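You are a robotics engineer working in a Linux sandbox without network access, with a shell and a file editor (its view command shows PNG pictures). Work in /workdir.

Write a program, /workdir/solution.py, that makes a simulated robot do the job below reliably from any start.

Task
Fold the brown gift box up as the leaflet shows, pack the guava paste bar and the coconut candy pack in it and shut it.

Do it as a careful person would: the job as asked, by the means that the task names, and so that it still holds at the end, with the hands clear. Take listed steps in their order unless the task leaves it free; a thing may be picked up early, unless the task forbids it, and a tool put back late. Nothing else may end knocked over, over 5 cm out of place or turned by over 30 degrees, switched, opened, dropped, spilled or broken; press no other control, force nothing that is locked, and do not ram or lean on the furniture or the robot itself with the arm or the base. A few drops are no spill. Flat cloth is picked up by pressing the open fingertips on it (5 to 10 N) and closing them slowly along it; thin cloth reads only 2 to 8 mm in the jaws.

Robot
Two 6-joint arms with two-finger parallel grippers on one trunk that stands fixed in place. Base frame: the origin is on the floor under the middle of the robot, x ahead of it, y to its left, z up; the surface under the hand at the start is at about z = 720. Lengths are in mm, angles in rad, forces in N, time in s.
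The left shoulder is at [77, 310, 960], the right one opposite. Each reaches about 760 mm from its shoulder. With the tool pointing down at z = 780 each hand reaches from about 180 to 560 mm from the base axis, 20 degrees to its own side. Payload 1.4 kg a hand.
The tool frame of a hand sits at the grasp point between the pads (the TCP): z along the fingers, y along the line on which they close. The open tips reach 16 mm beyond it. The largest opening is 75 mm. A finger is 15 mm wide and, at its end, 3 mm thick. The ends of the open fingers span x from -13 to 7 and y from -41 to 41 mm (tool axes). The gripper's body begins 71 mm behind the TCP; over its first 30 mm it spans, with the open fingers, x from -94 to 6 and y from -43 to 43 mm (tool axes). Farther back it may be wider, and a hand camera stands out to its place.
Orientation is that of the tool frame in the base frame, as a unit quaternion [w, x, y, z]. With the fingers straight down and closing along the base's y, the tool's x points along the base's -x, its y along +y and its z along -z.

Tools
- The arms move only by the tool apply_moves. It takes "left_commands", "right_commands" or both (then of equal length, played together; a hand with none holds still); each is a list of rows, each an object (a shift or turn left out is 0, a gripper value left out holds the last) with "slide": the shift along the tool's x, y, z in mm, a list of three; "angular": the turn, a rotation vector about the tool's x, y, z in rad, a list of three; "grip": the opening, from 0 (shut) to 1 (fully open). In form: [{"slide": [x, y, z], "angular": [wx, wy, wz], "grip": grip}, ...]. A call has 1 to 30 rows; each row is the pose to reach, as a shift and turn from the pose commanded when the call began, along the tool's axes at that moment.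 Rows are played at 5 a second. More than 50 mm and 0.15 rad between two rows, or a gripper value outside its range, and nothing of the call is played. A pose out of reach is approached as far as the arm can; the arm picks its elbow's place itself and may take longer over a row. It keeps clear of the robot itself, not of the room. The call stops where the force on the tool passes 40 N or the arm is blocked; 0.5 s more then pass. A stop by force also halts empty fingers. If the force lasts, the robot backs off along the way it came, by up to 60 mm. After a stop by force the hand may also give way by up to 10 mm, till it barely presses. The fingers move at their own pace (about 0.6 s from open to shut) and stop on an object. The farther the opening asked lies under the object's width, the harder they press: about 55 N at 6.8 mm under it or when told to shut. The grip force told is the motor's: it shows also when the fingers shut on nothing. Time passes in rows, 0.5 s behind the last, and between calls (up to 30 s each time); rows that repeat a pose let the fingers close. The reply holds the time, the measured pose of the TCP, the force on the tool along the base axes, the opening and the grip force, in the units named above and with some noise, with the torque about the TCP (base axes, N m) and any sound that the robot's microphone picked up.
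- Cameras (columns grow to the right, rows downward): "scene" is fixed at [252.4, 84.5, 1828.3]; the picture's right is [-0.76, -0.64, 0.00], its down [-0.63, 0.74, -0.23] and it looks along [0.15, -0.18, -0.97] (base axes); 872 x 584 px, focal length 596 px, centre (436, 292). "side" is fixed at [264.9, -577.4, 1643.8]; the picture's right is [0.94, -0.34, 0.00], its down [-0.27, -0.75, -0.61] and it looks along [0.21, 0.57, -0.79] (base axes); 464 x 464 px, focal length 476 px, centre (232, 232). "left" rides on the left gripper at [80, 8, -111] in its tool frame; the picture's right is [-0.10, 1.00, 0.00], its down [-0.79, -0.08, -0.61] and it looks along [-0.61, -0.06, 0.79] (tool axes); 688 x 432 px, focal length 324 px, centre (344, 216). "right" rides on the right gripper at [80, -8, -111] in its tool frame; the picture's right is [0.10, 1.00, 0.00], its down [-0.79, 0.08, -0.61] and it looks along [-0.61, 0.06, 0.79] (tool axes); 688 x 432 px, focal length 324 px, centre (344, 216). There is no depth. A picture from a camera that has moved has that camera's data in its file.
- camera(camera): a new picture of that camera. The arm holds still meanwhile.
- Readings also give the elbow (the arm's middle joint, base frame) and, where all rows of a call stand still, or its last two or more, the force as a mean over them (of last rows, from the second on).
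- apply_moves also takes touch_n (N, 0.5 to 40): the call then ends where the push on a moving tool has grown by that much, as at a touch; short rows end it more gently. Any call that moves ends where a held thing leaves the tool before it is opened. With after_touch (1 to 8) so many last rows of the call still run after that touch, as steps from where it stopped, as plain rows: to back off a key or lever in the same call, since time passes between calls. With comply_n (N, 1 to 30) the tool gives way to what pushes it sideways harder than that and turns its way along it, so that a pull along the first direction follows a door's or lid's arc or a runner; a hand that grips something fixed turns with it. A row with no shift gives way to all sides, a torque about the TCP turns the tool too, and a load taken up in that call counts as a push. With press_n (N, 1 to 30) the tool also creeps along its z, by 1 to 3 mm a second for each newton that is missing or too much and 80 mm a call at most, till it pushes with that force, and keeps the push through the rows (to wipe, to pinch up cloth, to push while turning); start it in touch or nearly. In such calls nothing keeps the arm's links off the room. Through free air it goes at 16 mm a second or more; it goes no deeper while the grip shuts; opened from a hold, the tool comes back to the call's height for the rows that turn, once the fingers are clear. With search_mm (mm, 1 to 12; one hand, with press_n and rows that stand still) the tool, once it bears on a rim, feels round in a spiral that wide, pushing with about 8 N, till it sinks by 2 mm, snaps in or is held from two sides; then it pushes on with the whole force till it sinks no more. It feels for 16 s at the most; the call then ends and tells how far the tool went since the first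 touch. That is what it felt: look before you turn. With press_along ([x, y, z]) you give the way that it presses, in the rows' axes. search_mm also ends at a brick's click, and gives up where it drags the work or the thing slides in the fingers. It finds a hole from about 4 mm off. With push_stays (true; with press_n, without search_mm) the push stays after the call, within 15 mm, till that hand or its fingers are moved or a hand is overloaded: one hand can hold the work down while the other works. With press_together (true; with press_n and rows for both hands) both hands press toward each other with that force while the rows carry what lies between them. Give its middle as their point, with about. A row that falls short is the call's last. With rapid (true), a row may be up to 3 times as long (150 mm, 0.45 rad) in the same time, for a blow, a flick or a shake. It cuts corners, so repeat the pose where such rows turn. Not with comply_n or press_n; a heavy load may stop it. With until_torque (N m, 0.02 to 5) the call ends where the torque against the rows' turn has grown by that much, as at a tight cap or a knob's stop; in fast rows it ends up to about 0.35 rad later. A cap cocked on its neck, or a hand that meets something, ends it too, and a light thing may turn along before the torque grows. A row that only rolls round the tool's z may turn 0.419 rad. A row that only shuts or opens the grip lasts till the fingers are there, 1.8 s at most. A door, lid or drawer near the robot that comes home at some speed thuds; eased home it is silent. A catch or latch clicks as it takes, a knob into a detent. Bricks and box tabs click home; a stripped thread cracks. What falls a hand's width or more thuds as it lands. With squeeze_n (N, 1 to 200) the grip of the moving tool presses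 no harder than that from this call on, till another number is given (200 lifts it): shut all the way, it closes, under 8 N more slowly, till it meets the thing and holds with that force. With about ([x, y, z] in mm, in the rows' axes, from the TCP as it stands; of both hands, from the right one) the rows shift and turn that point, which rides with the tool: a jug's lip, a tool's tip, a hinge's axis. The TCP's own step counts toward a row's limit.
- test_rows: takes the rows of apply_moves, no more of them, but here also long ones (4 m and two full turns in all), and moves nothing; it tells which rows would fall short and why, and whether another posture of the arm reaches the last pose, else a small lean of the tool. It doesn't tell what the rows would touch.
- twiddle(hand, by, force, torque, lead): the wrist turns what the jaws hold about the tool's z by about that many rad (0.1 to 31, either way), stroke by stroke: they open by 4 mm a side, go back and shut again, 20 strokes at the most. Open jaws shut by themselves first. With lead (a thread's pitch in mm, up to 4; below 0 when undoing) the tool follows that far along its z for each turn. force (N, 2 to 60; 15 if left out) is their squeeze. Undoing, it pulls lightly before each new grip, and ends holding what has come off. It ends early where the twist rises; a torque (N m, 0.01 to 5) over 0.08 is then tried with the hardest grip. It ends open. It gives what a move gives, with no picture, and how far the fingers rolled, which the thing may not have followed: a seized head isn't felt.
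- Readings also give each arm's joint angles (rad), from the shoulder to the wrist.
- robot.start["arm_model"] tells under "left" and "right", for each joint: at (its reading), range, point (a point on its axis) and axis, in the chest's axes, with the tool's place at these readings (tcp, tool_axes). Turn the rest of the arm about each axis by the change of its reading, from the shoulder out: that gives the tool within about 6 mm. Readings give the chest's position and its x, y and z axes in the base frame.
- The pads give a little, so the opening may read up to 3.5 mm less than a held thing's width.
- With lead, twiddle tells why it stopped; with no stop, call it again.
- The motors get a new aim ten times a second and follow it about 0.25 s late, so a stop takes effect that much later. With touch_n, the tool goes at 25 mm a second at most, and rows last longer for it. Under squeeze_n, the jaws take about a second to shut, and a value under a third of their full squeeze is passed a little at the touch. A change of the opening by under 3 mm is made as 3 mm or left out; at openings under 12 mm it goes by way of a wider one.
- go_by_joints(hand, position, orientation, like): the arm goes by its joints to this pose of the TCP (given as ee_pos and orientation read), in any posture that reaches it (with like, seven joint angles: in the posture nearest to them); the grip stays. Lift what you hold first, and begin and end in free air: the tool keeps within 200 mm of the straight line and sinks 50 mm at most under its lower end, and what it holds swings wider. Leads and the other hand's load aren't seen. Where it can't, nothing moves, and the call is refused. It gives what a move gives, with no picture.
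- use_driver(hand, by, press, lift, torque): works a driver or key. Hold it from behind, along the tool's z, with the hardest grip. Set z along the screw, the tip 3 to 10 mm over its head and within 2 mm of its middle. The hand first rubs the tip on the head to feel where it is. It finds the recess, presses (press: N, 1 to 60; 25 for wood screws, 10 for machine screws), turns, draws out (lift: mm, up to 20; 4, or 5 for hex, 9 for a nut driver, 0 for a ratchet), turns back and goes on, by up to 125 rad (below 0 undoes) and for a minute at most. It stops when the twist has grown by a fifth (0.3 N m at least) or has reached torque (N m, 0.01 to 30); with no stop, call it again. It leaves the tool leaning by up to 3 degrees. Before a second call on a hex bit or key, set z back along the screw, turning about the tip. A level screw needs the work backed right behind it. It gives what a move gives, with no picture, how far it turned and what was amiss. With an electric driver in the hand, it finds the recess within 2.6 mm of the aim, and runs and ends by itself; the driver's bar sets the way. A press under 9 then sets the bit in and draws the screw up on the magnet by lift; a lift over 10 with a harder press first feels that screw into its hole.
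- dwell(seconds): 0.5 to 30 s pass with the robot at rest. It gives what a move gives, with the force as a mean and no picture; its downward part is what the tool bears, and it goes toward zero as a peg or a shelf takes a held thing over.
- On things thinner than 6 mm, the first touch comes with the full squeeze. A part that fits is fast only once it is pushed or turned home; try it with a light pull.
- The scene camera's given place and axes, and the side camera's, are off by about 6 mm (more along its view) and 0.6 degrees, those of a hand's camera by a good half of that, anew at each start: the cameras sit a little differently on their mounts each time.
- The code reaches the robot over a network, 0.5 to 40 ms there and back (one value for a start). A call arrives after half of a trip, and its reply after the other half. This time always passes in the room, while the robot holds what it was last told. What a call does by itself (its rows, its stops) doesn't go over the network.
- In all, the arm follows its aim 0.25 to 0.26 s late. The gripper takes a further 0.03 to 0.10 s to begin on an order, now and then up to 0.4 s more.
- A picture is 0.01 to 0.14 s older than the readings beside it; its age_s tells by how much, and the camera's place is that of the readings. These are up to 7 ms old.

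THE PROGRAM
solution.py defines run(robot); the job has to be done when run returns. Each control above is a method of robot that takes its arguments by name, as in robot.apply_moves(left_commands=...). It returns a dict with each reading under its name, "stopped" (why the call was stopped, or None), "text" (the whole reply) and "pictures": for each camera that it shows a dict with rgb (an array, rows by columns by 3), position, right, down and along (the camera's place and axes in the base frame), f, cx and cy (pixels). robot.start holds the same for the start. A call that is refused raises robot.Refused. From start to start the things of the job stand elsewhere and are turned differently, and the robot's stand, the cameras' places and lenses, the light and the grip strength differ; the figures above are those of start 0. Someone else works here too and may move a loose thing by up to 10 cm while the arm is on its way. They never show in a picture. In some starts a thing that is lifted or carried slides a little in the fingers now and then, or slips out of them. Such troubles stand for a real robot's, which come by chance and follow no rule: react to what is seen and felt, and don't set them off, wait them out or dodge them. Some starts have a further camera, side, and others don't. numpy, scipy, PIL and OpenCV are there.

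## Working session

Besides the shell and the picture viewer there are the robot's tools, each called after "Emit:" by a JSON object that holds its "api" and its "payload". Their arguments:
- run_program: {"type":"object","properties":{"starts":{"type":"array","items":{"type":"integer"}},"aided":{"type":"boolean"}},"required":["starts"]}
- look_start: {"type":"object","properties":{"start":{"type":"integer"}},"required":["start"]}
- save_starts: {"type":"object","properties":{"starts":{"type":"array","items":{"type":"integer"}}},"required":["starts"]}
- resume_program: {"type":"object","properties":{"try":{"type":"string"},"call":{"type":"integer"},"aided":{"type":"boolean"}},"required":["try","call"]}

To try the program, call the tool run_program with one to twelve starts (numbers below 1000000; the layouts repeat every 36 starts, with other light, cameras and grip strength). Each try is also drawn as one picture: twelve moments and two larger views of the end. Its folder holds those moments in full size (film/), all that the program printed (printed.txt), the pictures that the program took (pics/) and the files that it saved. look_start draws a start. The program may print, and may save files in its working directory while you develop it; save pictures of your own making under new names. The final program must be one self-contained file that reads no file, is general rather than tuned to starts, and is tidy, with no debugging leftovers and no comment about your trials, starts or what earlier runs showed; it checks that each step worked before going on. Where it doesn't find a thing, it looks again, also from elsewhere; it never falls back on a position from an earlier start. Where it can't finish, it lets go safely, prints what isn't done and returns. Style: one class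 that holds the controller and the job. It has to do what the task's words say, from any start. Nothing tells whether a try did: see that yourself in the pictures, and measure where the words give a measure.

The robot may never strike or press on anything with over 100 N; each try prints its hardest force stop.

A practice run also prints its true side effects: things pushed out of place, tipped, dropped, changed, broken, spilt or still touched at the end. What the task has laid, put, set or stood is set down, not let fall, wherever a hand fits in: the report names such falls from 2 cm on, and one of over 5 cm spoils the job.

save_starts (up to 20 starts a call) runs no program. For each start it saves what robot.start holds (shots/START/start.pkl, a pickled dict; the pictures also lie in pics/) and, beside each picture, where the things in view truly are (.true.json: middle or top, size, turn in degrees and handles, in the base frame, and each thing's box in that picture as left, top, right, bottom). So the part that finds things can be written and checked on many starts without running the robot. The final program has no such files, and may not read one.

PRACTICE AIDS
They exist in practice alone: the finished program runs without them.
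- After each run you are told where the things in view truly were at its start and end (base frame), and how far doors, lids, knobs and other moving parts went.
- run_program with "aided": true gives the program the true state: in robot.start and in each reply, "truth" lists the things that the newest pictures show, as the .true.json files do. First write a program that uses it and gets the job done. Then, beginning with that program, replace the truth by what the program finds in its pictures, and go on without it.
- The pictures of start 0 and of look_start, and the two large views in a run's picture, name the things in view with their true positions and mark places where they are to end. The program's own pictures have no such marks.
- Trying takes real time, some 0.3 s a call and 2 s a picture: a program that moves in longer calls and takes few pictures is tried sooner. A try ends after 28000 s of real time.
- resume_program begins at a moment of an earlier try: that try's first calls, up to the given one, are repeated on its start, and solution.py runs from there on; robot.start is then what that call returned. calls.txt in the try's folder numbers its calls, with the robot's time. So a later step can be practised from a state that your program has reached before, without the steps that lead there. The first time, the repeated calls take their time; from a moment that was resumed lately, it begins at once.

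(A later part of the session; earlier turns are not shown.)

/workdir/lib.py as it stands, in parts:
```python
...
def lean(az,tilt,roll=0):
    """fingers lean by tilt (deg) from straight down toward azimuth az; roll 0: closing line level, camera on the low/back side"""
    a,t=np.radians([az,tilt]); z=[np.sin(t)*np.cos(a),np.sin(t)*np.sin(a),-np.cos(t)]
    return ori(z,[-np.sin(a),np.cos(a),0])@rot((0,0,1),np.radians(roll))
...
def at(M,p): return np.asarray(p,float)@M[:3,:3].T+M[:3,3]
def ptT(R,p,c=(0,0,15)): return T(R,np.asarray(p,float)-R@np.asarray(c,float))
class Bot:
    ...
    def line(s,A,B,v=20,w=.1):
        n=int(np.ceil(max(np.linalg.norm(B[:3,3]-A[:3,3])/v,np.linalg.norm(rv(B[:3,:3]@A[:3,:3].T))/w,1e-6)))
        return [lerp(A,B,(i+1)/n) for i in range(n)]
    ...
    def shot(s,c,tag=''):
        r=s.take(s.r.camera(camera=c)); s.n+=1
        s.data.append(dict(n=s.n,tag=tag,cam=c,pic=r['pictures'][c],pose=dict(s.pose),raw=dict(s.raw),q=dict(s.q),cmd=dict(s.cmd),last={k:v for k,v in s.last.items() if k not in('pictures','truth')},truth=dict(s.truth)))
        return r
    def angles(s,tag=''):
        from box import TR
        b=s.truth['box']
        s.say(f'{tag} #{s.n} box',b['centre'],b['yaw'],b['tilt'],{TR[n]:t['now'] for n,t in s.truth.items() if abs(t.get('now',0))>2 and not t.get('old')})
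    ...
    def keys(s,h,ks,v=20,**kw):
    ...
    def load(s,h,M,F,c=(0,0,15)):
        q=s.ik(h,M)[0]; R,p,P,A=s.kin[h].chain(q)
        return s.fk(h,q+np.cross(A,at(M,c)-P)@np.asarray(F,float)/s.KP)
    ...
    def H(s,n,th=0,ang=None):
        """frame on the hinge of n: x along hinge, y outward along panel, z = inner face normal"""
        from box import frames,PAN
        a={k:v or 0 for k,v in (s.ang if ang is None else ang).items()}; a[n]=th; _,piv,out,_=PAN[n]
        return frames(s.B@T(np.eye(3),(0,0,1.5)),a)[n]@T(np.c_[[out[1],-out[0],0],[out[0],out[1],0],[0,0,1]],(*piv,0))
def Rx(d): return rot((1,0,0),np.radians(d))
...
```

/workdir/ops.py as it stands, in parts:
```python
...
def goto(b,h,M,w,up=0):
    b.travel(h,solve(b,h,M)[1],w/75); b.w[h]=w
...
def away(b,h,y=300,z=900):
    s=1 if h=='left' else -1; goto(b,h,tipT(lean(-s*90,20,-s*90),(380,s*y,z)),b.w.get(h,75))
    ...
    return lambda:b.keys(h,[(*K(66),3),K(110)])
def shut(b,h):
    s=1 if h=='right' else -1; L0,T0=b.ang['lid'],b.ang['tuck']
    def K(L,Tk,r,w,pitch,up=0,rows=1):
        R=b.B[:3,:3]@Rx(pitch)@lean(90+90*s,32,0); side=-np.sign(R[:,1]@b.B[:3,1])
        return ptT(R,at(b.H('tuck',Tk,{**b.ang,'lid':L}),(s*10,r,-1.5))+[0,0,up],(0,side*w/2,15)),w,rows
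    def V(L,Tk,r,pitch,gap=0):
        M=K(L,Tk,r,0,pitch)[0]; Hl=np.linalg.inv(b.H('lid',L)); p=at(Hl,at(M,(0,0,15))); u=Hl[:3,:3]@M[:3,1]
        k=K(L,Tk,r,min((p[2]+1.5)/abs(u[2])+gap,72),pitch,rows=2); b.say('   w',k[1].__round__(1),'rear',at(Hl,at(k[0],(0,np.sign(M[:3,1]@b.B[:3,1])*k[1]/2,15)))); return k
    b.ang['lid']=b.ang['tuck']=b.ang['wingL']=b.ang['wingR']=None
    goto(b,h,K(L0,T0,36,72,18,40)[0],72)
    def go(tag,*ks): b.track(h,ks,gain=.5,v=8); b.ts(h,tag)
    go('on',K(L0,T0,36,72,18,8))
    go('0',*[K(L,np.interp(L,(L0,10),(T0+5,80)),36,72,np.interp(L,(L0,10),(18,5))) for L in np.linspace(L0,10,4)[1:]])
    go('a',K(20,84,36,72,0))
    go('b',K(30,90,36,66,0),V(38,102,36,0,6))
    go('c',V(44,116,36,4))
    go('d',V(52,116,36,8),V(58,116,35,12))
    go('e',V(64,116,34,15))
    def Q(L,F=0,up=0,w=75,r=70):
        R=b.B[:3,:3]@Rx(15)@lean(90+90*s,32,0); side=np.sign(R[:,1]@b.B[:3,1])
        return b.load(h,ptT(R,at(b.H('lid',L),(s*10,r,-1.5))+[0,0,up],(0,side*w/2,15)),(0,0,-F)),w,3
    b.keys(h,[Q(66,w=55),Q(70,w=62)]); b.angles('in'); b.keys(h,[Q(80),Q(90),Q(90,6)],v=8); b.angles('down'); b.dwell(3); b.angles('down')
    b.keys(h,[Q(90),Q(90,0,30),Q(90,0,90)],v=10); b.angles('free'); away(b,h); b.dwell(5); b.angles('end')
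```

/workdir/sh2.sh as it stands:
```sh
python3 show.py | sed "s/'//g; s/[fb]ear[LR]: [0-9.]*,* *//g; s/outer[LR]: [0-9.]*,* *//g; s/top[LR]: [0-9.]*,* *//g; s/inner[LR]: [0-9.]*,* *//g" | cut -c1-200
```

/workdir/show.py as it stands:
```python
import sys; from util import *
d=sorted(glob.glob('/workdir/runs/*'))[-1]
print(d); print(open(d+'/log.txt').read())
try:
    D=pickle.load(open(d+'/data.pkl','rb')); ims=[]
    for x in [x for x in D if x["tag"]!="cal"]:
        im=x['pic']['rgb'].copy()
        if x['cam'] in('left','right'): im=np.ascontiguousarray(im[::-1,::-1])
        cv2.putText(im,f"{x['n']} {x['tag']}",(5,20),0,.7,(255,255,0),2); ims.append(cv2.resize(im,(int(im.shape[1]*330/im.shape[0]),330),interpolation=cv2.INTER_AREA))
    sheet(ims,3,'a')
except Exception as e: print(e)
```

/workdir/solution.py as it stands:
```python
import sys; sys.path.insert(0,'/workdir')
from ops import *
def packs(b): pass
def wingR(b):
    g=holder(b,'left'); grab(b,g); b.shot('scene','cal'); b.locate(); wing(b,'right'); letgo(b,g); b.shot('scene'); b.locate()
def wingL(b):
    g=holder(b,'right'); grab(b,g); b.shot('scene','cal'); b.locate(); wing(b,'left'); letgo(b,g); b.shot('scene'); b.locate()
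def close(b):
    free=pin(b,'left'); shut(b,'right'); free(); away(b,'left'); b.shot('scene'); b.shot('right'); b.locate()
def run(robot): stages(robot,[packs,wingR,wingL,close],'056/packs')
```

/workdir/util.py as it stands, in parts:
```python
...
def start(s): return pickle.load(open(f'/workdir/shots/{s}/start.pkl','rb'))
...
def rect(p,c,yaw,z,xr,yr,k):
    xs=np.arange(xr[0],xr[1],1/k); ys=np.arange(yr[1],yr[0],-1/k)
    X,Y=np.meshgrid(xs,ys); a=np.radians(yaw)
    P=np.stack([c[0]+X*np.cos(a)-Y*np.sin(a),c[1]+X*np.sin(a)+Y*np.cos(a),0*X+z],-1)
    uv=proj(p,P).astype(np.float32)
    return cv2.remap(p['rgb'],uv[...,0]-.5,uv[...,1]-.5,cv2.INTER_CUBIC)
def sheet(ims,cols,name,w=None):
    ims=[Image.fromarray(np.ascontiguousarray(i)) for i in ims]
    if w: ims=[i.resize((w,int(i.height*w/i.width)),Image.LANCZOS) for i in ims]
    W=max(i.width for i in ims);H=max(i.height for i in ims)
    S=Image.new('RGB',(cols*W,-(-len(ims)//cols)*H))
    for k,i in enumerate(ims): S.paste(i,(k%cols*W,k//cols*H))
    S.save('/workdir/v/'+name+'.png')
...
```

```bash
cd /workdir; bash sh2.sh
```

```text
/workdir/runs/058_start15
press #283 left pt [-52.9 -55.5  44.6] off aim [-2.9 -4.  -2.9] push [ -0.1  -0.3 -19. ] w 2.5
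      #283 box [421.0, -2.0, 721.0] -90.0 0 {front: 89.7, back: 89.3, lid: -25.1}
behind #287 right pt [121.8  90.3 104.5] off aim [ 0.2 -1.2 -2.2] push [-0.8  1.4  0.8] w 6.0
      #287 box [421.0, -2.0, 721.0] -90.0 0 {front: 89.8, back: 89.3, lid: -25.1}
  front tip [121.2  52.5 -13.9]
30 #290 right pt [122.4  66.1 109.6] off aim [  7.9   3.5 -11.1] push [-0.7 -1.4  2.4] w 45.8
      #290 box [420.0, -2.0, 723.0] -90.0 2 {front: 91.2, back: 91.2, wingR: 21.0}
  front tip [117.5  46.6  29.5]
60 #292 right pt [106.3  56.7 114. ] off aim [  7.7   0.7 -10.8] push [-2.5  0.4  2. ] w 61.5
      #292 box [420.0, -2.0, 723.0] -90.0 1 {front: 90.8, back: 91.2, wingR: 58.5, lid: -16.0}
  front tip [99.8 47.  47.6]
90 #294 right pt [ 82.   57.1 117. ] off aim [ 5.2 -2.1 -3.7] push [-3.2  1.2  0.4] w 53.5
      #294 box [420.0, -2.0, 721.0] -90.0 0 {front: 89.6, wingR: 94.4, lid: -20.3, tuck: 60.3}
  front tip [76.5 49.4 44.7]
120 #296 right pt [ 62.8  54.9 108.4] off aim [ 4.5 -2.5 -3. ] push [-2.6  0.9 -0.3] w 37.5
      #296 box [420.0, -2.0, 721.0] -90.0 0 {front: 89.7, wingR: 121.6, lid: -25.7, tuck: 60.3}
  front tip [59.  40.7 35.1]
140 #297 right pt [ 57.8  59.6 103.5] off aim [ 7.4 -1.3 -5.3] push [-3.5  1.  -0.1] w 26.8
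      #297 box [420.0, -2.0, 721.0] -90.0 0 {front: 89.7, wingR: 139.7, lid: -25.3, tuck: 60.2}
  front tip [55.  38.2 23.5]
top #299 right pt [ 53.1  63.8 100.6] off aim [ 6.1 -1.  -5.3] push [-3.   0.5  0.5] w 15.8
      #299 box [420.0, -2.0, 721.0] -90.0 0 {front: 89.8, wingR: 163.7, lid: -24.2, tuck: 60.0}
  front tip [51.4 37.5 13. ]
held #300 right pt [ 53.   63.8 100.7] off aim [ 5.9 -1.  -5.2] push [-2.9  0.5  0.4] w 15.8
      #300 box [420.0, -2.0, 721.0] -90.0 0 {front: 89.8, wingR: 163.7, lid: -24.2, tuck: 60.0}
out #301 box [420.0, -2.0, 721.0] -90.0 0 {front: 89.9, back: 90.3, wingR: 93.9, lid: -20.5}
== mark wingR call 305
press #310 right pt [ 53.6 -56.6  42.9] off aim [ 3.6 -5.1 -4.6] push [  0.4  -0.4 -18.1] w 2.5
      #310 box [419.0, -2.0, 721.0] -90.0 0 {front: 89.6, back: 90.3, wingR: 93.9, lid: -20.5}
behind #314 left pt [-120.5   85.8  108.6] off aim [ 1.1 -0.2 -1.6] push [0.1 0.5 0.2] w 7.0
      #314 box [419.0, -2.0, 722.0] -90.0 0 {front: 89.6, back: 90.3, wingR: 93.9, lid: -20.5}
  front tip [-119.8   53.4  -13.8]
30 #317 left pt [-120.8   62.1  114.7] off aim [-6.2  6.8 -6. ] push [ 0.4 -2.1  1.3] w 45.5
      #317 box [419.0, -2.0, 723.0] -89.0 2 {front: 91.2, back: 91.2, wingR: 93.9, wingL: 22.9}
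  front tip [-116.    51.2   29.3]
60 #319 left pt [-103.2   52.3  120.7] off aim [-4.3  3.8 -3.5] push [ 1.4 -0.8  0.8] w 62.5
      #319 box [418.0, -2.0, 723.0] -89.0 1 {front: 90.7, back: 91.2, wingR: 93.9, wingL: 62.8}
  front tip [-96.9  53.8  48.9]
90 #321 left pt [-79.1  54.4 122.8] off aim [-2.2  1.7  2. ] push [ 1.7 -0.2 -0.8] w 53.2
      #321 box [419.0, -2.0, 721.0] -89.0 0 {front: 89.5, wingR: 93.9, lid: -20.2, tuck: 60.0, wingL: 94.5}
  front tip [-73.9  55.9  43.2]
120 #323 left pt [-62.8  53.6 112.5] off aim [-4.4  1.7  0.9] push [ 3.2  0.6 -0.9] w 37.5
      #323 box [419.0, -2.0, 721.0] -89.0 0 {front: 89.5, back: 90.4, lid: -23.6, tuck: 60.0, wingL: 118.6}
  front tip [-58.9  46.   32.7]
140 #324 left pt [-56.5  57.6 109.3] off aim [-6.   2.  -0.2] push [ 3.7  0.4 -1. ] w 26.5
      #324 box [419.0, -2.0, 722.0] -89.0 0 {front: 89.5, back: 90.4, lid: -21.5, tuck: 60.0, wingL: 138.2}
  front tip [-53.7  44.2  22.4]
top #326 left pt [-52.4  63.1 107.3] off aim [-5.2  3.3  0.3] push [ 3.3  0.1 -1.1] w 17.0
      #326 box [419.0, -2.0, 721.0] -90.0 0 {front: 89.6, back: 90.5, lid: -21.8, tuck: 59.9, wingL: 159.9}
  front tip [-50.5  44.3  11.9]
held #327 left pt [-51.3  63.3 106.9] off aim [-4.2  3.6 -0.1] push [ 2.9  0.  -0.5] w 16.2
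      #327 box [419.0, -2.0, 722.0] -90.0 0 {front: 89.7, back: 90.6, lid: -22.1, tuck: 59.8, wingL: 161.8}
out #328 box [419.0, -2.0, 722.0] -90.0 0 {front: 89.7, back: 90.5, wingR: 93.9, lid: -23.1, wingL: 92.7}
== mark wingL call 332
pin #336 left pt [-81.9 -23.1  67.5] off aim [ 0.3 -5.3 -1.6] push [  0.9   0.7 -14.5] w 29.5
      #336 box [419.0, -2.0, 721.0] -90.0 0 {front: 89.3, back: 90.5, wingR: 93.9, lid: -23.1, tuck: 59.8, wingL: 92.7}
on #338 right pt [ 10.6 102.8 200.3] off aim [ 0.6  0.1 -4.3] push [ 0.1 -0.2  1.5] w 72.5
      #338 box [419.0, -2.0, 721.0] -90.0 0 {front: 89.4, back: 90.5, wingR: 93.9, lid: -23.3, tuck: 60.4, wingL: 92.7}
0 #341 right pt [ 10.1  32.7 167.7] off aim [ 0.1 -0.   1.5] push [-0.2 -0.4 -0. ] w 72.5
      #341 box [419.0, -2.0, 721.0] -90.0 0 {front: 89.4, back: 91.0, wingR: 93.9, lid: 9.5, tuck: 82.1, wingL: 92.6}
a #342 right pt [ 10.3  15.6 152.2] off aim [ 0.3 -1.5  2.5] push [-0.6  0.1 -1. ] w 72.5
      #342 box [419.0, -2.0, 721.0] -90.0 0 {front: 89.4, back: 91.0, wingR: 93.9, lid: 20.8, tuck: 82.2, wingL: 92.6}
   w 53.3 rear [10.  59.8 -6.2]
b #344 right pt [  9.6  -6.9 119.3] off aim [-0.4  1.2  4.1] push [-0.6  0.7 -1.7] w 53.8
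      #344 box [419.0, -2.0, 721.0] -90.0 0 {front: 89.4, back: 91.2, wingR: 93.8, lid: 28.7, tuck: 107.2, wingL: 92.6}
   w 45.4 rear [10.  55.1 -1.5]
c #345 right pt [  9.3  -4.8 109.4] off aim [-0.7  4.5  6.2] push [-1.2  0.6 -3. ] w 45.5
      #345 box [418.0, -3.0, 721.0] -90.0 0 {front: 89.4, back: 91.2, wingR: 93.8, lid: 32.9, tuck: 123.1, wingL: 92.6}
   w 48.4 rear [10.  50.6 -1.5]
   w 48.8 rear [10.  49.6 -1.5]
d #347 right pt [ 8.  -9.  92.4] off aim [-2.   5.5  5.8] push [-1.   0.1 -3.2] w 48.8
      #347 box [418.0, -3.0, 721.0] -90.0 0 {front: 89.4, back: 91.2, wingR: 93.8, lid: 44.1, tuck: 126.8, wingL: 92.6}
   w 50.4 rear [10.  47.1 -1.5]
e #348 right pt [ 7.9 -9.7 86.5] off aim [-2.1  5.6  6.8] push [-1.7  0.7 -4.1] w 48.8
      #348 box [418.0, -3.0, 721.0] -90.0 0 {front: 89.4, back: 91.2, wingR: 93.8, lid: 49.1, tuck: 128.6, wingL: 92.6}
in #349 box [414.0, -5.0, 721.0] -93.0 0 {front: 89.4, back: 91.2, wingR: 93.8, lid: 43.6, tuck: 113.7, wingL: 92.6}
down #350 box [414.0, -5.0, 721.0] -93.0 0 {front: 89.5, back: 91.2, wingR: 93.8, lid: 45.5, tuck: 90.7, wingL: 92.6}
down #351 box [414.0, -5.0, 721.0] -93.0 0 {front: 89.5, back: 91.2, wingR: 93.8, lid: 45.5, tuck: 90.7, wingL: 92.6}
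free #352 box [396.0, -12.0, 721.0] -103.0 0 {front: 89.6, back: 91.2, wingR: 93.7, lid: 27.4, tuck: 71.7, wingL: 92.5}
end #354 box [396.0, -13.0, 721.0] -102.0 0 {front: 89.6, back: 89.5, wingR: 93.7, lid: 17.6, tuck: 71.8, wingL: 92.5}
== mark close call 358
```

View /workdir/v/a.png

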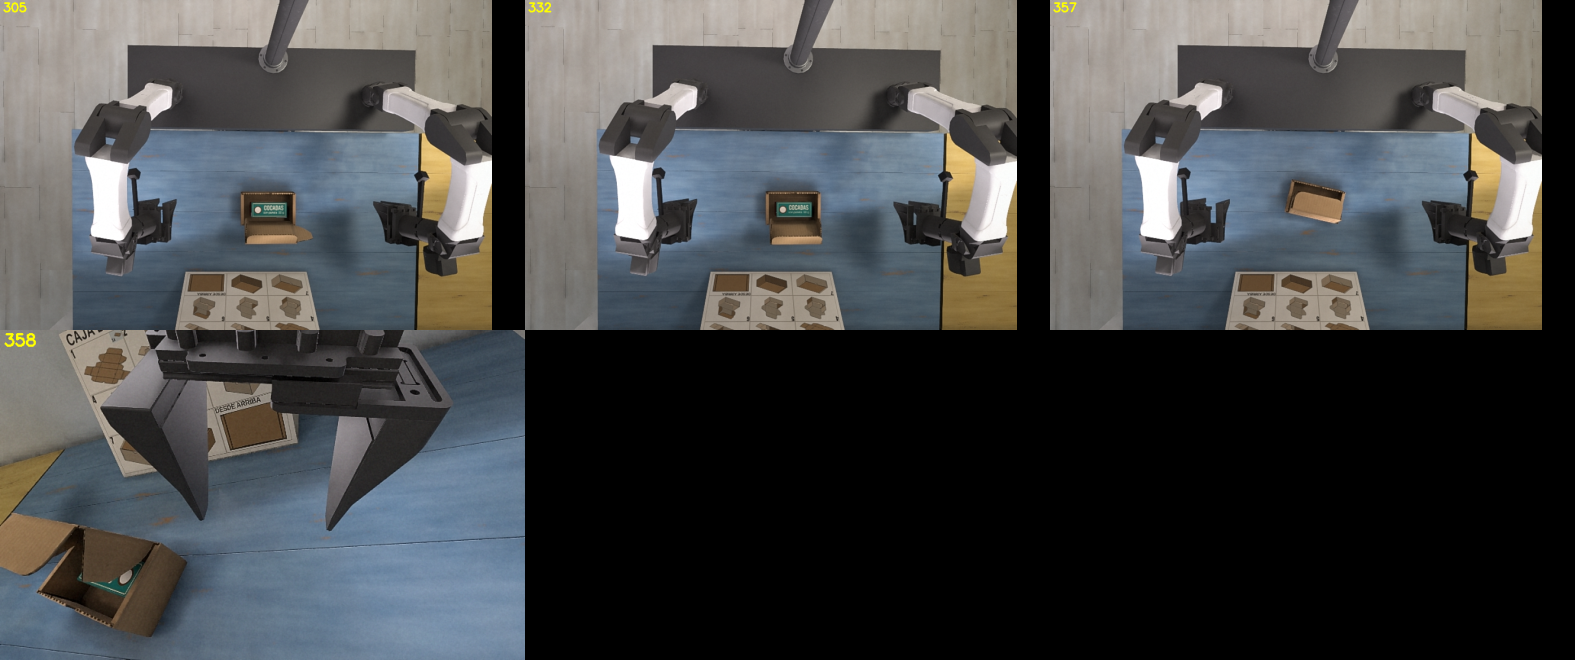

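```bash
cd /workdir; python3 - <<'E'
s=open('ops.py').read(); j=s.index('def shut(')
s=s[:j]+'''def shut(b,h):
    s=1 if h=='right' else -1; L0,T0=b.ang['lid'],b.ang['tuck']
    Rp=lambda pitch:b.B[:3,:3]@Rx(pitch)@lean(90+90*s,np.interp(pitch,(10,40),(32,18)),0); side=-np.sign(Rp(0)[:,1]@b.B[:3,1])
    def K(L,Tk,r,w,pitch,up=0,F=(0,0),rows=1):
        c=(0,side*w/2,15); M=ptT(Rp(pitch),at(b.H('tuck',Tk,{**b.ang,'lid':L}),(s*10,r,-1.5))+[0,0,up],c)
        return b.load(h,M,b.H('lid',L)[:3,:3]@(0,-F[0],F[1])),w,rows
    def V(L,Tk,r,gap=0):
        M=K(L,Tk,r,0,L-18)[0]; Hl=np.linalg.inv(b.H('lid',L)); p=at(Hl,at(M,(0,0,15))); u=Hl[:3,:3]@M[:3,1]
        return K(L,Tk,r,min((p[2]+3)/abs(u[2])+gap,72),L-18,F=(2,1),rows=2)
    b.ang['lid']=b.ang['tuck']=b.ang['wingL']=b.ang['wingR']=None
    goto(b,h,K(L0,T0,36,72,18,40)[0],72)
    def go(tag,*ks,gain=.5): b.track(h,ks,gain=gain,v=8); b.ts(h,tag)
    go('on',K(L0,T0,36,72,18,8))
    go('0',*[K(L,np.interp(L,(L0,10),(T0+5,80)),36,72,np.interp(L,(L0,10),(18,8))) for L in np.linspace(L0,10,4)[1:]])
    go('a',K(20,84,38,72,8))
    go('b',K(30,90,38,60,12),V(38,100,38,6))
    go('c',V(44,114,38))
    go('d',V(52,116,37),V(58,116,36))
    go('e',V(64,116,34)); b.shot(h); b.shot('left')
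    def Q(L,F=1.5,up=0,w=70,r=70,pitch=10):
        c=(0,-side*w/2,15); H=b.H('lid',L)
        return b.load(h,ptT(Rp(pitch),at(H,(s*10,r,-3.5))+[0,0,up],c),F*H[:3,2],c),w,2
    go('in',Q(66,w=42,pitch=38),Q(68,w=55,pitch=24),Q(70),gain=.3); go('80',Q(80),gain=.3); b.keys(h,[Q(90),Q(90,6),Q(90,6)],v=8); b.ts(h,'down'); b.dwell(5); b.angles('down')
    b.keys(h,[Q(90),Q(90,0,30),Q(90,0,90)],v=10); b.angles('free'); away(b,h); b.dwell(10); b.angles('end')
'''
open('ops.py','w').write(s)
E
sed -i "s#'056/packs'#'058/wingL'#" solution.py; python3 dry.py
```

```text
mark close
```

Emit:
{"api": "resume_program", "payload": {"try": "058_start15", "call": 332, "aided": true}}

```text
start 15: the program ran to its end; ended at 705 s after 31 calls; force stops 0; side effects: none; picture: runs/059_start15/film.png
truly, at the start (base frame, mm): brown gift box middle [361.0, -76.0, 721.0], turned -96.0 degrees; guava paste bar middle [310.0, 324.0, 730.0], turned -55.0 degrees; brown gift box inside top [365.0, -77.0, 723.0], turned -96.0 degrees; coconut candy pack middle [317.0, -425.0, 729.0], turned -29.0 degrees; brown gift box left wall top middle [378.0, 78.0, 721.0], turned to -0.0 degrees (shut 90.0, open 0.0); brown gift box left front ear middle [292.0, 40.0, 721.0], turned to -0.0 degrees (shut 90.0, open 0.0); brown gift box left inner wall middle [382.0, 111.0, 721.0], turned to -0.0 degrees (shut 90.0, open 0.0); brown gift box left outer wall middle [374.0, 43.0, 721.0], turned to -0.0 degrees (shut 90.0, open 0.0); brown gift box right outer wall middle [347.0, -195.0, 721.0], turned to -0.0 degrees (shut 90.0, open 0.0); brown gift box right wall top middle [343.0, -230.0, 721.0], turned to -0.0 degrees (shut 90.0, open 0.0); brown gift box right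 inner wall middle [340.0, -264.0, 721.0], turned to -0.0 degrees (shut 90.0, open 0.0); brown gift box left back ear middle [454.0, 22.0, 721.0], turned to 0.0 degrees (shut 90.0, open 0.0); brown gift box right front ear middle [268.0, -174.0, 721.0], turned to -0.0 degrees (shut 90.0, open 0.0); brown gift box right back ear middle [430.0, -192.0, 721.0], turned to 0.0 degrees (shut 90.0, open 0.0); brown gift box front wall middle [279.0, -67.0, 721.0], turned to 0.0 degrees (shut 90.0, open 0.0); brown gift box back wall middle [443.0, -85.0, 721.0], turned to -0.0 degrees (shut 90.0, open 0.0)
truly, at the end (base frame, mm): brown gift box middle [419.0, -2.0, 721.0], turned -90.0 degrees; guava paste bar middle [424.0, -7.0, 733.0], turned -89.0 degrees; coconut candy pack middle [424.0, 3.0, 752.0], turned 90.0 degrees; brown gift box right wall top middle [419.0, -88.0, 784.0], turned to 91.1 degrees (shut 90.0, open 0.0); brown gift box left wall top middle [418.0, 83.0, 785.0], turned to 88.8 degrees (shut 90.0, open 0.0); brown gift box right outer wall middle [419.0, -91.0, 753.0], turned to 89.6 degrees (shut 90.0, open 0.0); brown gift box left outer wall middle [418.0, 86.0, 753.0], turned to 89.6 degrees (shut 90.0, open 0.0); brown gift box right inner wall middle [419.0, -84.0, 754.0], turned to 88.3 degrees (shut 90.0, open 0.0); brown gift box right lid wing middle [421.0, -78.0, 759.0], turned to 93.8 degrees (shut 90.0, open 0.0); brown gift box left inner wall middle [418.0, 79.0, 754.0], turned to 90.5 degrees (shut 90.0, open 0.0); brown gift box left lid wing middle [420.0, 74.0, 759.0], turned to 92.6 degrees (shut 90.0, open 0.0); brown gift box lid middle [419.0, -2.0, 782.0], turned to 91.4 degrees (shut 90.0, open 0.0); brown gift box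 front wall middle [367.0, -3.0, 753.0], turned to 89.3 degrees (shut 90.0, open 0.0); brown gift box tuck flap middle [370.0, -3.0, 752.0], turned to 88.2 degrees (shut 90.0, open 0.0); brown gift box back wall middle [470.0, -2.0, 753.0], turned to 91.0 degrees (shut 90.0, open 0.0); leaflet middle [744.0, -70.0, 853.0], turned -90.0 degrees
truly, parts that move: brown gift box left wall top turns from 90 (shut) to 0 (open) degrees: -0 at the start, -0 to 88.8 on the way, 88.8 at the end; brown gift box left front ear turns from 90 (shut) to 0 (open) degrees: -0 at the start, -0 to -0 on the way, -0 at the end; brown gift box left inner wall turns from 90 (shut) to 0 (open) degrees: -0 at the start, -0 to 90.6 on the way, 90.5 at the end; brown gift box left outer wall turns from 90 (shut) to 0 (open) degrees: -0 at the start, -0 to 90.3 on the way, 89.6 at the end; brown gift box right outer wall turns from 90 (shut) to 0 (open) degrees: -0 at the start, -0 to 89.6 on the way, 89.6 at the end; brown gift box right wall top turns from 90 (shut) to 0 (open) degrees: -0 at the start, -0 to 91.2 on the way, 91.1 at the end; brown gift box right inner wall turns from 90 (shut) to 0 (open) degrees: -0 at the start, -0 to 88.3 on the way, 88.3 at the end; brown gift box left back ear turns from 90 (shut) to 0 (open) degrees: 0 at the start, 0 to 89.8 on the way, 89.8 at the end
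```

```bash
cd /workdir; bash sh2.sh
```

```text
/workdir/runs/059_start15
pin #336 left pt [-82.2 -23.3  67.8] off aim [-0.  -5.4 -1.4] push [  1.2   0.8 -14.8] w 29.5
      #336 box [419.0, -2.0, 721.0] -90.0 0 {front: 89.3, back: 90.5, wingR: 93.9, lid: -23.1, tuck: 59.8, wingL: 92.7}
on #338 right pt [ 10.4 102.6 200. ] off aim [ 0.4 -0.1 -4.6] push [ 0.5 -0.7  1.7] w 72.5
      #338 box [419.0, -2.0, 721.0] -90.0 0 {front: 89.4, back: 90.5, wingR: 93.9, lid: -23.1, tuck: 60.5, wingL: 92.7}
0 #341 right pt [ 10.3  31.5 167.1] off aim [ 0.3 -1.1 -0.9] push [ 0.3 -0.4  0.6] w 72.5
      #341 box [419.0, -2.0, 721.0] -90.0 0 {front: 89.4, back: 90.9, wingR: 93.9, lid: 10.1, tuck: 84.5, wingL: 92.6}
a #342 right pt [ 10.2  13.2 153.5] off aim [ 0.2 -1.6 -0.7] push [-0.1  0.5  0.1] w 72.5
      #342 box [419.0, -2.0, 721.0] -90.0 0 {front: 89.4, back: 90.9, wingR: 93.9, lid: 22.0, tuck: 84.9, wingL: 92.6}
b #344 right pt [ 12.9 -21.5 114.1] off aim [-3.6 -2.3  0.1] push [0.8 0.8 0. ] w 48.5
      #344 box [419.0, -2.0, 721.0] -90.0 0 {front: 89.4, wingR: 93.9, lid: 45.1, tuck: 98.1, wingL: 92.6}
c #345 right pt [ 13.2 -25.3 101.8] off aim [-3.1 -5.5  0.9] push [ 0.1  2.4 -1.8] w 40.8
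      #345 box [419.0, -2.0, 721.0] -89.0 0 {front: 89.4, wingR: 93.9, lid: 51.8, tuck: 104.1, wingL: 92.6}
d #347 right pt [ 12.4 -30.8  84.7] off aim [-2.6 -5.1 -2.1] push [ 0.2  3.4 -1.7] w 37.8
      #347 box [419.0, -2.0, 721.0] -89.0 0 {front: 89.4, wingR: 93.9, lid: 64.4, tuck: 107.4, wingL: 92.6}
e #348 right pt [ 12.4 -31.3  79.4] off aim [-2.4 -3.2 -1.5] push [ 0.3  3.5 -1.1] w 35.0
      #348 box [419.0, -2.0, 721.0] -89.0 0 {front: 89.4, wingR: 93.9, lid: 68.7, tuck: 110.9, wingL: 92.7}
in #353 right pt [ 10.8 -44.4  86.3] off aim [-4.8 13.5  8.9] push [-0.  -2.  -1.4] w 70.5
      #353 box [419.0, -2.0, 721.0] -90.0 0 {front: 88.5, wingR: 93.8, lid: 64.2, tuck: 104.7, wingL: 92.6}
80 #354 right pt [ 10.7 -49.3  73.7] off aim [-4.9 10.7  7.4] push [-0.  -1.6 -1.6] w 70.2
      #354 box [419.0, -2.0, 721.0] -90.0 0 {front: 88.8, wingR: 93.8, lid: 76.5, tuck: 100.3, wingL: 97.2}
down #355 right pt [ 12.2 -53.5  57.1] off aim [-3.4  6.5 -9.2] push [ 1.  -2.2 -3.1] w 70.5
      #355 box [419.0, -2.0, 721.0] -90.0 0 {front: 89.2, wingR: 93.8, lid: 91.4, tuck: 88.1, wingL: 92.6}
down #356 box [419.0, -2.0, 721.0] -90.0 0 {front: 89.2, wingR: 93.8, lid: 91.4, tuck: 88.1, wingL: 92.6}
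free #357 box [419.0, -2.0, 721.0] -90.0 0 {front: 89.2, back: 91.2, wingR: 93.8, lid: 91.4, tuck: 88.1, wingL: 92.6}
end #359 box [419.0, -2.0, 721.0] -90.0 0 {front: 89.3, back: 91.0, wingR: 93.8, lid: 91.4, tuck: 88.2, wingL: 92.6}
== mark close call 363
```

View /workdir/v/a.png

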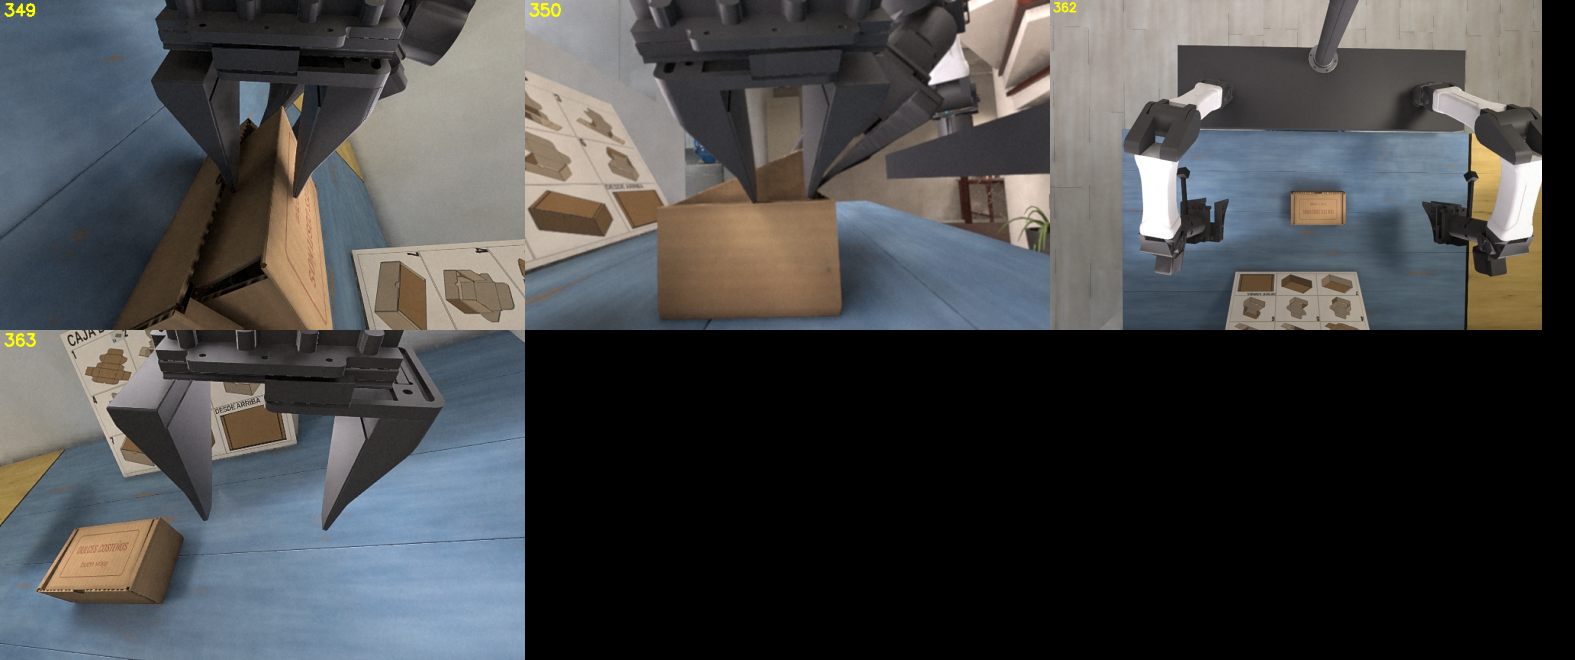

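```bash
cd /workdir; for r in 029 032 047 049 051 052 053; do echo "# $r"; tail -n +3 runs/${r}_start15/solution.py; done; cat summ.py; python3 summ.py | head -40
```

```text
# 029
def place(b):
    b.shot('scene','cal'); b.locate()
    for i in range(4):
        stroke(b,(385,10,180))
        if abs(b.yaw%360-180)<6: break
    b.move('right',tipT(lean(90,10,90),(385,-280,820)),v=30); b.shot('scene'); b.locate(); b.angles('placed')
def back(b):
    P=b.P; h='right'
    free=hold(b,'left',(0,-8,3),90,48,-90)
    E=Edge(b,h,'back',0); R=220; c=E.c(60)
    b.keys(h,[E(R+9,60,10,60),E(R+9,20,10,60)],v=25); b.keys(h,[E(R+9,-1.5,10,60),E(R+9,-1.5,10,60,(0,-3),2)],v=5)
    b.keys(h,[E(R-2,-1.5,10,60,(-6,-2),5)]); b.ts(h,'push',c)
    b.keys(h,[E(R-3,8,15,60,(-4.5,0)),E(R-5,30,35,60,(-4,0))],v=5); b.ts(h,'lift',c)
    b.keys(h,[E(R-7,35,68,60,(-4,0))],v=8); b.ts(h,'tilt',c); b.shot(h,'tilt')
    b.keys(h,[E(175,55,65,60),E(145,100,62,60),E(115,125,62,60)],v=10); b.dwell(3); b.ts(h,'high',c); b.shot(h,'high')
    b.keys(h,[E(165,80,62,60),E(240,50,62,60)],v=20); b.ts(h,'out',c)
    b.keys(h,[E(240,35,63,0,(0,0),4),E(140,30,63,0)]); b.ts(h,'under')
    for p in((120,80),(92,112),(54,78),(33,43)):
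        b.track(h,[E(*p,63,0)]); b.ts(h,'plough')
    W=lambda t:E.pol(52,t,63-max(t-70,0)*.3,0,n=3)
    for ts in((60,70,80,90),(100,110,120),(126,132,132)):
        b.track(h,[W(t) for t in ts]); b.ts(h,str(ts[-1])); b.state('left')
    b.dwell(5); b.ts(h,'held'); b.shot('scene','held'); b.shot(h)
    b.keys(h,[W(t) for t in(125,110,95,80,65)]+[E(80,45,63,0),E(150,60,55,0)],v=12); b.angles('rel')
    free(); b.shot('scene'); b.locate(); b.angles('free')
def run(robot): stages(robot,[place,back])
# 032
def place(b): pass
def lifts(b):
    away(b,'left'); b.shot('scene','cal'); b.locate()
    pinchlift(b,'right','front',-40,1,top=50); away(b,'right'); b.shot('scene','cal'); b.locate()
    pinchlift(b,'right','tuck',0,-1,R=58,top=42,beta=-3); b.shot('scene','cal'); b.locate()
def back(b):
    P=b.P; h='right'
    free=hold(b,'left',(0,-8,3),90,48,-90)
    E=Edge(b,h,'back',0)
    goto(b,h,E(260,80,55,0)[0],0)
    b.keys(h,[E(250,20,63,0),E(235,5,63,0),E(195,5,63,0)]); b.ts(h,'under'); b.shot(h,'under')
    b.keys(h,[E(*p,63,0) for p in((150,30),(120,80),(92,112),(54,78),(30,46))],v=12); b.ts(h,'plough')
    W=lambda t:E.pol(52,t,63-max(t-70,0)*.3,0,n=3)
    b.keys(h,[W(t) for t in range(70,140,10)]+[W(138)],v=8); b.ts(h,'arc')
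    for i in range(3): b.track(h,[W(138)]); b.ts(h,'top')
    b.dwell(6); b.ts(h,'held')
    b.keys(h,[W(t) for t in(125,110,95,80,65)]+[E(80,45,63,0),E(150,60,55,0)],v=12); b.angles('rel')
    free(); b.shot('scene'); b.locate(); b.angles('free')
def run(robot): stages(robot,[place,lifts,back],'place')
# 047
def back2(b): pass
def turn2(b):
    g=Grip(b,'left',20,1,-5); g.take(); g.carry(445,0,238); g.leave(); b.shot('scene','cal'); b.locate(); b.angles('left')
    g=Grip(b,'left',50,-1,-26); g.take(60); g.carry(430,0,270); g.press(); b.shot('scene','cal'); b.locate()
def ears2(b):
    ear(b,'right','bearR'); b.shot('scene','cal'); b.locate(); ear(b,'right','fearR'); b.shot('scene'); b.locate()
def lock2(b):
    g=Grip(b,'left',50,-1,-26); side(b,'right','R',g); b.shot('scene'); b.locate()
def run(robot): stages(robot,[back2,turn2,ears2,lock2],'back2')
# 049
def back(b): pass
def turn2(b):
    g=Grip(b,'left',20,1,-5); g.take(); g.carry(445,0,238); g.leave(); b.shot('scene','cal'); b.locate(); b.angles('left')
    g=Grip(b,'left',50,-1,-26); g.take(60); g.carry(430,0,270); g.press(); b.shot('scene','cal'); b.locate()
def ears2(b):
    ear(b,'right','bearR'); b.shot('scene','cal'); b.locate(); ear(b,'right','fearR'); b.shot('scene'); b.locate()
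def up(b):
    g=Grip(b,'left',50,-1,-26); side(b,'right','R',g)
def lock2(b):
    g=Grip(b,'left',50,-1,-26); roll(b,'right','R',g); b.shot('scene'); b.locate()
def run(robot): stages(robot,[back,turn2,ears2,up,lock2],'ears2')
# 051
def back(b): pass
def turn2(b):
    g=Grip(b,'left',20,1,-5); g.take(); g.carry(445,0,238); g.leave(); b.shot('scene','cal'); b.locate(); b.angles('left')
    g=Grip(b,'left',50,-1,-26); g.take(60); g.carry(430,0,270); g.press(); b.shot('scene','cal'); b.locate()
def ears2(b):
    ear(b,'right','bearR'); b.shot('scene','cal'); b.locate(); ear(b,'right','fearR'); b.shot('scene'); b.locate()
def up(b):
    g=Grip(b,'left',50,-1,-26); side(b,'right','R',g)
def lock2(b):
    g=Grip(b,'left',50,-1,-26); roll(b,'right','R',g); b.shot('scene'); b.locate()
def run(robot): stages(robot,[back,turn2,ears2,up,lock2],'049/up')
# 052
def lock2(b): pass
def swap(b):
    g=Grip(b,'left',50,-1,-26)
    b.keys('left',[g.K(88,0,2,rows=3),g.K(88,30,rows=4),g.K(88,30,0,70)],v=15); b.angles('left off')
    away(b,'left'); b.shot('scene'); b.locate()
    g=Grip(b,'right',-50,1,26); g.take(); g.carry(430,0,270); g.press(); b.shot('scene','cal'); b.locate()
def earsL(b):
    ear(b,'left','bearL'); b.shot('scene','cal'); b.locate(); ear(b,'left','fearL'); b.shot('scene'); b.locate()
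def upL(b):
    g=Grip(b,'right',-50,1,26); side(b,'left','L',g)
def lockL(b):
    g=Grip(b,'right',-50,1,26); roll(b,'left','L',g); b.shot('scene'); b.locate()
def run(robot): stages(robot,[lock2,swap,earsL,upL,lockL],'051/lock2')
# 053
def lock2(b): pass
def swap(b):
    g=Grip(b,'left',50,-1,-26)
    b.keys('left',[g.K(88,0,2,rows=3),g.K(88,30,rows=4),g.K(88,30,0,70)],v=15); b.angles('left off')
    away(b,'left'); b.shot('scene'); b.locate()
    g=Grip(b,'right',-50,1,26); g.take(); g.carry(430,0,270); g.press(); b.shot('scene','cal'); b.locate()
def earsL(b):
    ear(b,'left','bearL'); b.shot('scene','cal'); b.locate(); ear(b,'left','fearL'); b.shot('scene'); b.locate()
def upL(b):
    g=Grip(b,'right',-50,1,26); side(b,'left','L',g)
def lockL(b):
    g=Grip(b,'right',-50,1,26); roll(b,'left','L',g); away(b,'left')
    b.keys('right',[g.K(88,0,2,rows=3),g.K(88,30,rows=4),g.K(88,30,0,70)],v=15); b.angles('off'); away(b,'right'); b.shot('scene'); b.shot('left'); b.shot('right'); b.locate(); b.angles('end')
def run(robot): stages(robot,[lock2,swap,earsL,upL,lockL],'052/upL')
import json,glob,pickle
for s in range(36):
    things={}
    for f in glob.glob(f'shots/{s}/pics/*.true.json'):
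        for t in json.load(open(f))['things']: things.setdefault(t['name'],t)
    d=pickle.load(open(f'shots/{s}/start.pkl','rb'))
    print(s,list(d['pictures']), d['pictures']['scene']['position'],d['pictures']['scene']['f'], d['pictures']['scene']['rgb'].shape, d['chest position'])
    for n,t in things.items():
        if 'size' in t: print('    ',n,t.get('centre',t.get('top')),t['size'],t['yaw'])
0 ['scene', 'right', 'left', 'side'] [ 252.4   84.5 1828.3] 595.7 (584, 872, 3) [-0.1, 0.0, 960.0]
     brown gift box [388.0, -30.0, 721.0] [176.0, 103.0, 3.0] -74.0
     guava paste bar [537.0, 252.0, 730.0] [110.0, 48.0, 20.0] 142.0
     brown gift box inside [392.0, -29.0, 723.0] [132.0, 76.0] -74.0
     coconut candy pack [570.0, -299.0, 729.0] [118.0, 50.0, 18.0] 52.0
1 ['scene', 'right', 'left', 'side'] [ 142.7    3.8 1761.4] 802.3 (584, 872, 3) [-0.1, -0.1, 960.0]
     brown gift box [417.0, -20.0, 721.0] [176.0, 103.0, 3.0] -152.0
     guava paste bar [318.0, 289.0, 730.0] [110.0, 48.0, 20.0] -158.0
     brown gift box inside [419.0, -24.0, 723.0] [132.0, 76.0] -152.0
     coconut candy pack [332.0, -362.0, 729.0] [118.0, 50.0, 18.0] 144.0
2 ['scene', 'right', 'left', 'side'] [ 127.6  -98.8 1817.8] 679.6 (584, 872, 3) [-0.1, -0.1, 960.0]
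     brown gift box [471.0, -177.0, 721.0] [176.0, 103.0, 3.0] 136.0
     guava paste bar [426.0, 210.0, 730.0] [110.0, 48.0, 20.0] 43.0
     brown gift box inside [469.0, -180.0, 723.0] [132.0, 76.0] 136.0
     coconut candy pack [481.0, -487.0, 729.0] [118.0, 50.0, 18.0] -155.0
3 ['scene', 'right', 'left', 'side'] [ 597.8  116.9 1732.8] 704.8 (584, 872, 3) [-0.0, 0.1, 960.1]
     brown gift box [431.0, -105.0, 721.0] [176.0, 103.0, 3.0] 98.0
     guava paste bar [402.0, 275.0, 730.0] [110.0, 48.0, 20.0] -21.0
     brown gift box inside [427.0, -105.0, 723.0] [132.0, 76.0] 98.0
     coconut candy pack [406.0, -370.0, 729.0] [118.0, 50.0, 18.0] 132.0
4 ['scene', 'right', 'left', 'side'] [ 336.8   -4.9 1786.8] 633.1 (584, 872, 3) [0.1, 0.0, 960.0]
     brown gift box [318.0, 41.0, 721.0] [176.0, 103.0, 3.0] -109.0
     guava paste bar [569.0, 322.0, 730.0] [110.0, 48.0, 20.0] -133.0
     brown gift box inside [322.0, 39.0, 723.0] [132.0, 76.0] -109.0
     coconut candy pack [486.0, -254.0, 729.0] [118.0, 50.0, 18.0] 4.0
5 ['scene', 'right', 'left', 'side'] [ 182.   126.6 1774.8] 590.4 (584, 872, 3) [0.1, -0.0, 960.0]
     brown gift box [455.0, -69.0, 721.0] [176.0, 103.0, 3.0] 28.0
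     guava paste bar [350.0, 366.0, 730.0] [110.0, 48.0, 20.0] 157.0
     brown gift box inside [453.0, -65.0, 723.0] [132.0, 76.0] 28.0
     coconut candy pack [412.0, -311.0, 729.0] [118.0, 50.0, 18.0] 100.0
6 ['scene', 'right', 'left', 'side'] [ 235.8  -52.8 1752.2] 695.0 (584, 872, 3) [0.2, 0.0, 960.1]
     brown gift box [452.0, -65.0, 721.0] [176.0, 103.0, 3.0] 60.0
     guava paste bar [503.0, 244.0, 730.0] [110.0, 48.0, 20.0] -75.0
     brown gift box inside [449.0, -63.0, 723.0] [132.0, 76.0] 60.0
     coconut candy pack [455.0, -285.0, 729.0] [118.0, 50.0, 18.0] 118.0
7 ['scene', 'right', 'left', 'side'] [ 291.9  133.6 1766.1] 647.2 (584, 872, 3) [-0.0, -0.1, 960.1]
     brown gift box [520.0, -36.0, 721.0] [176.0, 103.0, 3.0] 102.0
     guava paste bar [497.0, 243.0, 730.0] [110.0, 48.0, 20.0] 7.0
     brown gift box inside [516.0, -37.0, 723.0] [132.0, 76.0] 102.0
     coconut candy pack [537.0, -293.0, 729.0] [118.0, 50.0, 18.0] 1.0
```

```bash
cd /workdir; python3 - <<'E'
from util import *
ims=[]
for s in range(36):
    S=start(s); p=S['pictures']['scene']
    im=rect(p,(450,0),-90,720,(-650,650),(-380,480),.25)
    cv2.putText(im,str(s),(5,20),0,.7,(255,255,0),2)
    cv2.line(im,(0,int((480+50)*.25)),(8,int((480+50)*.25)),(255,0,0),2)
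    ims.append(im)
sheet(ims,6,'a')
E
```

```text
(no output)
```

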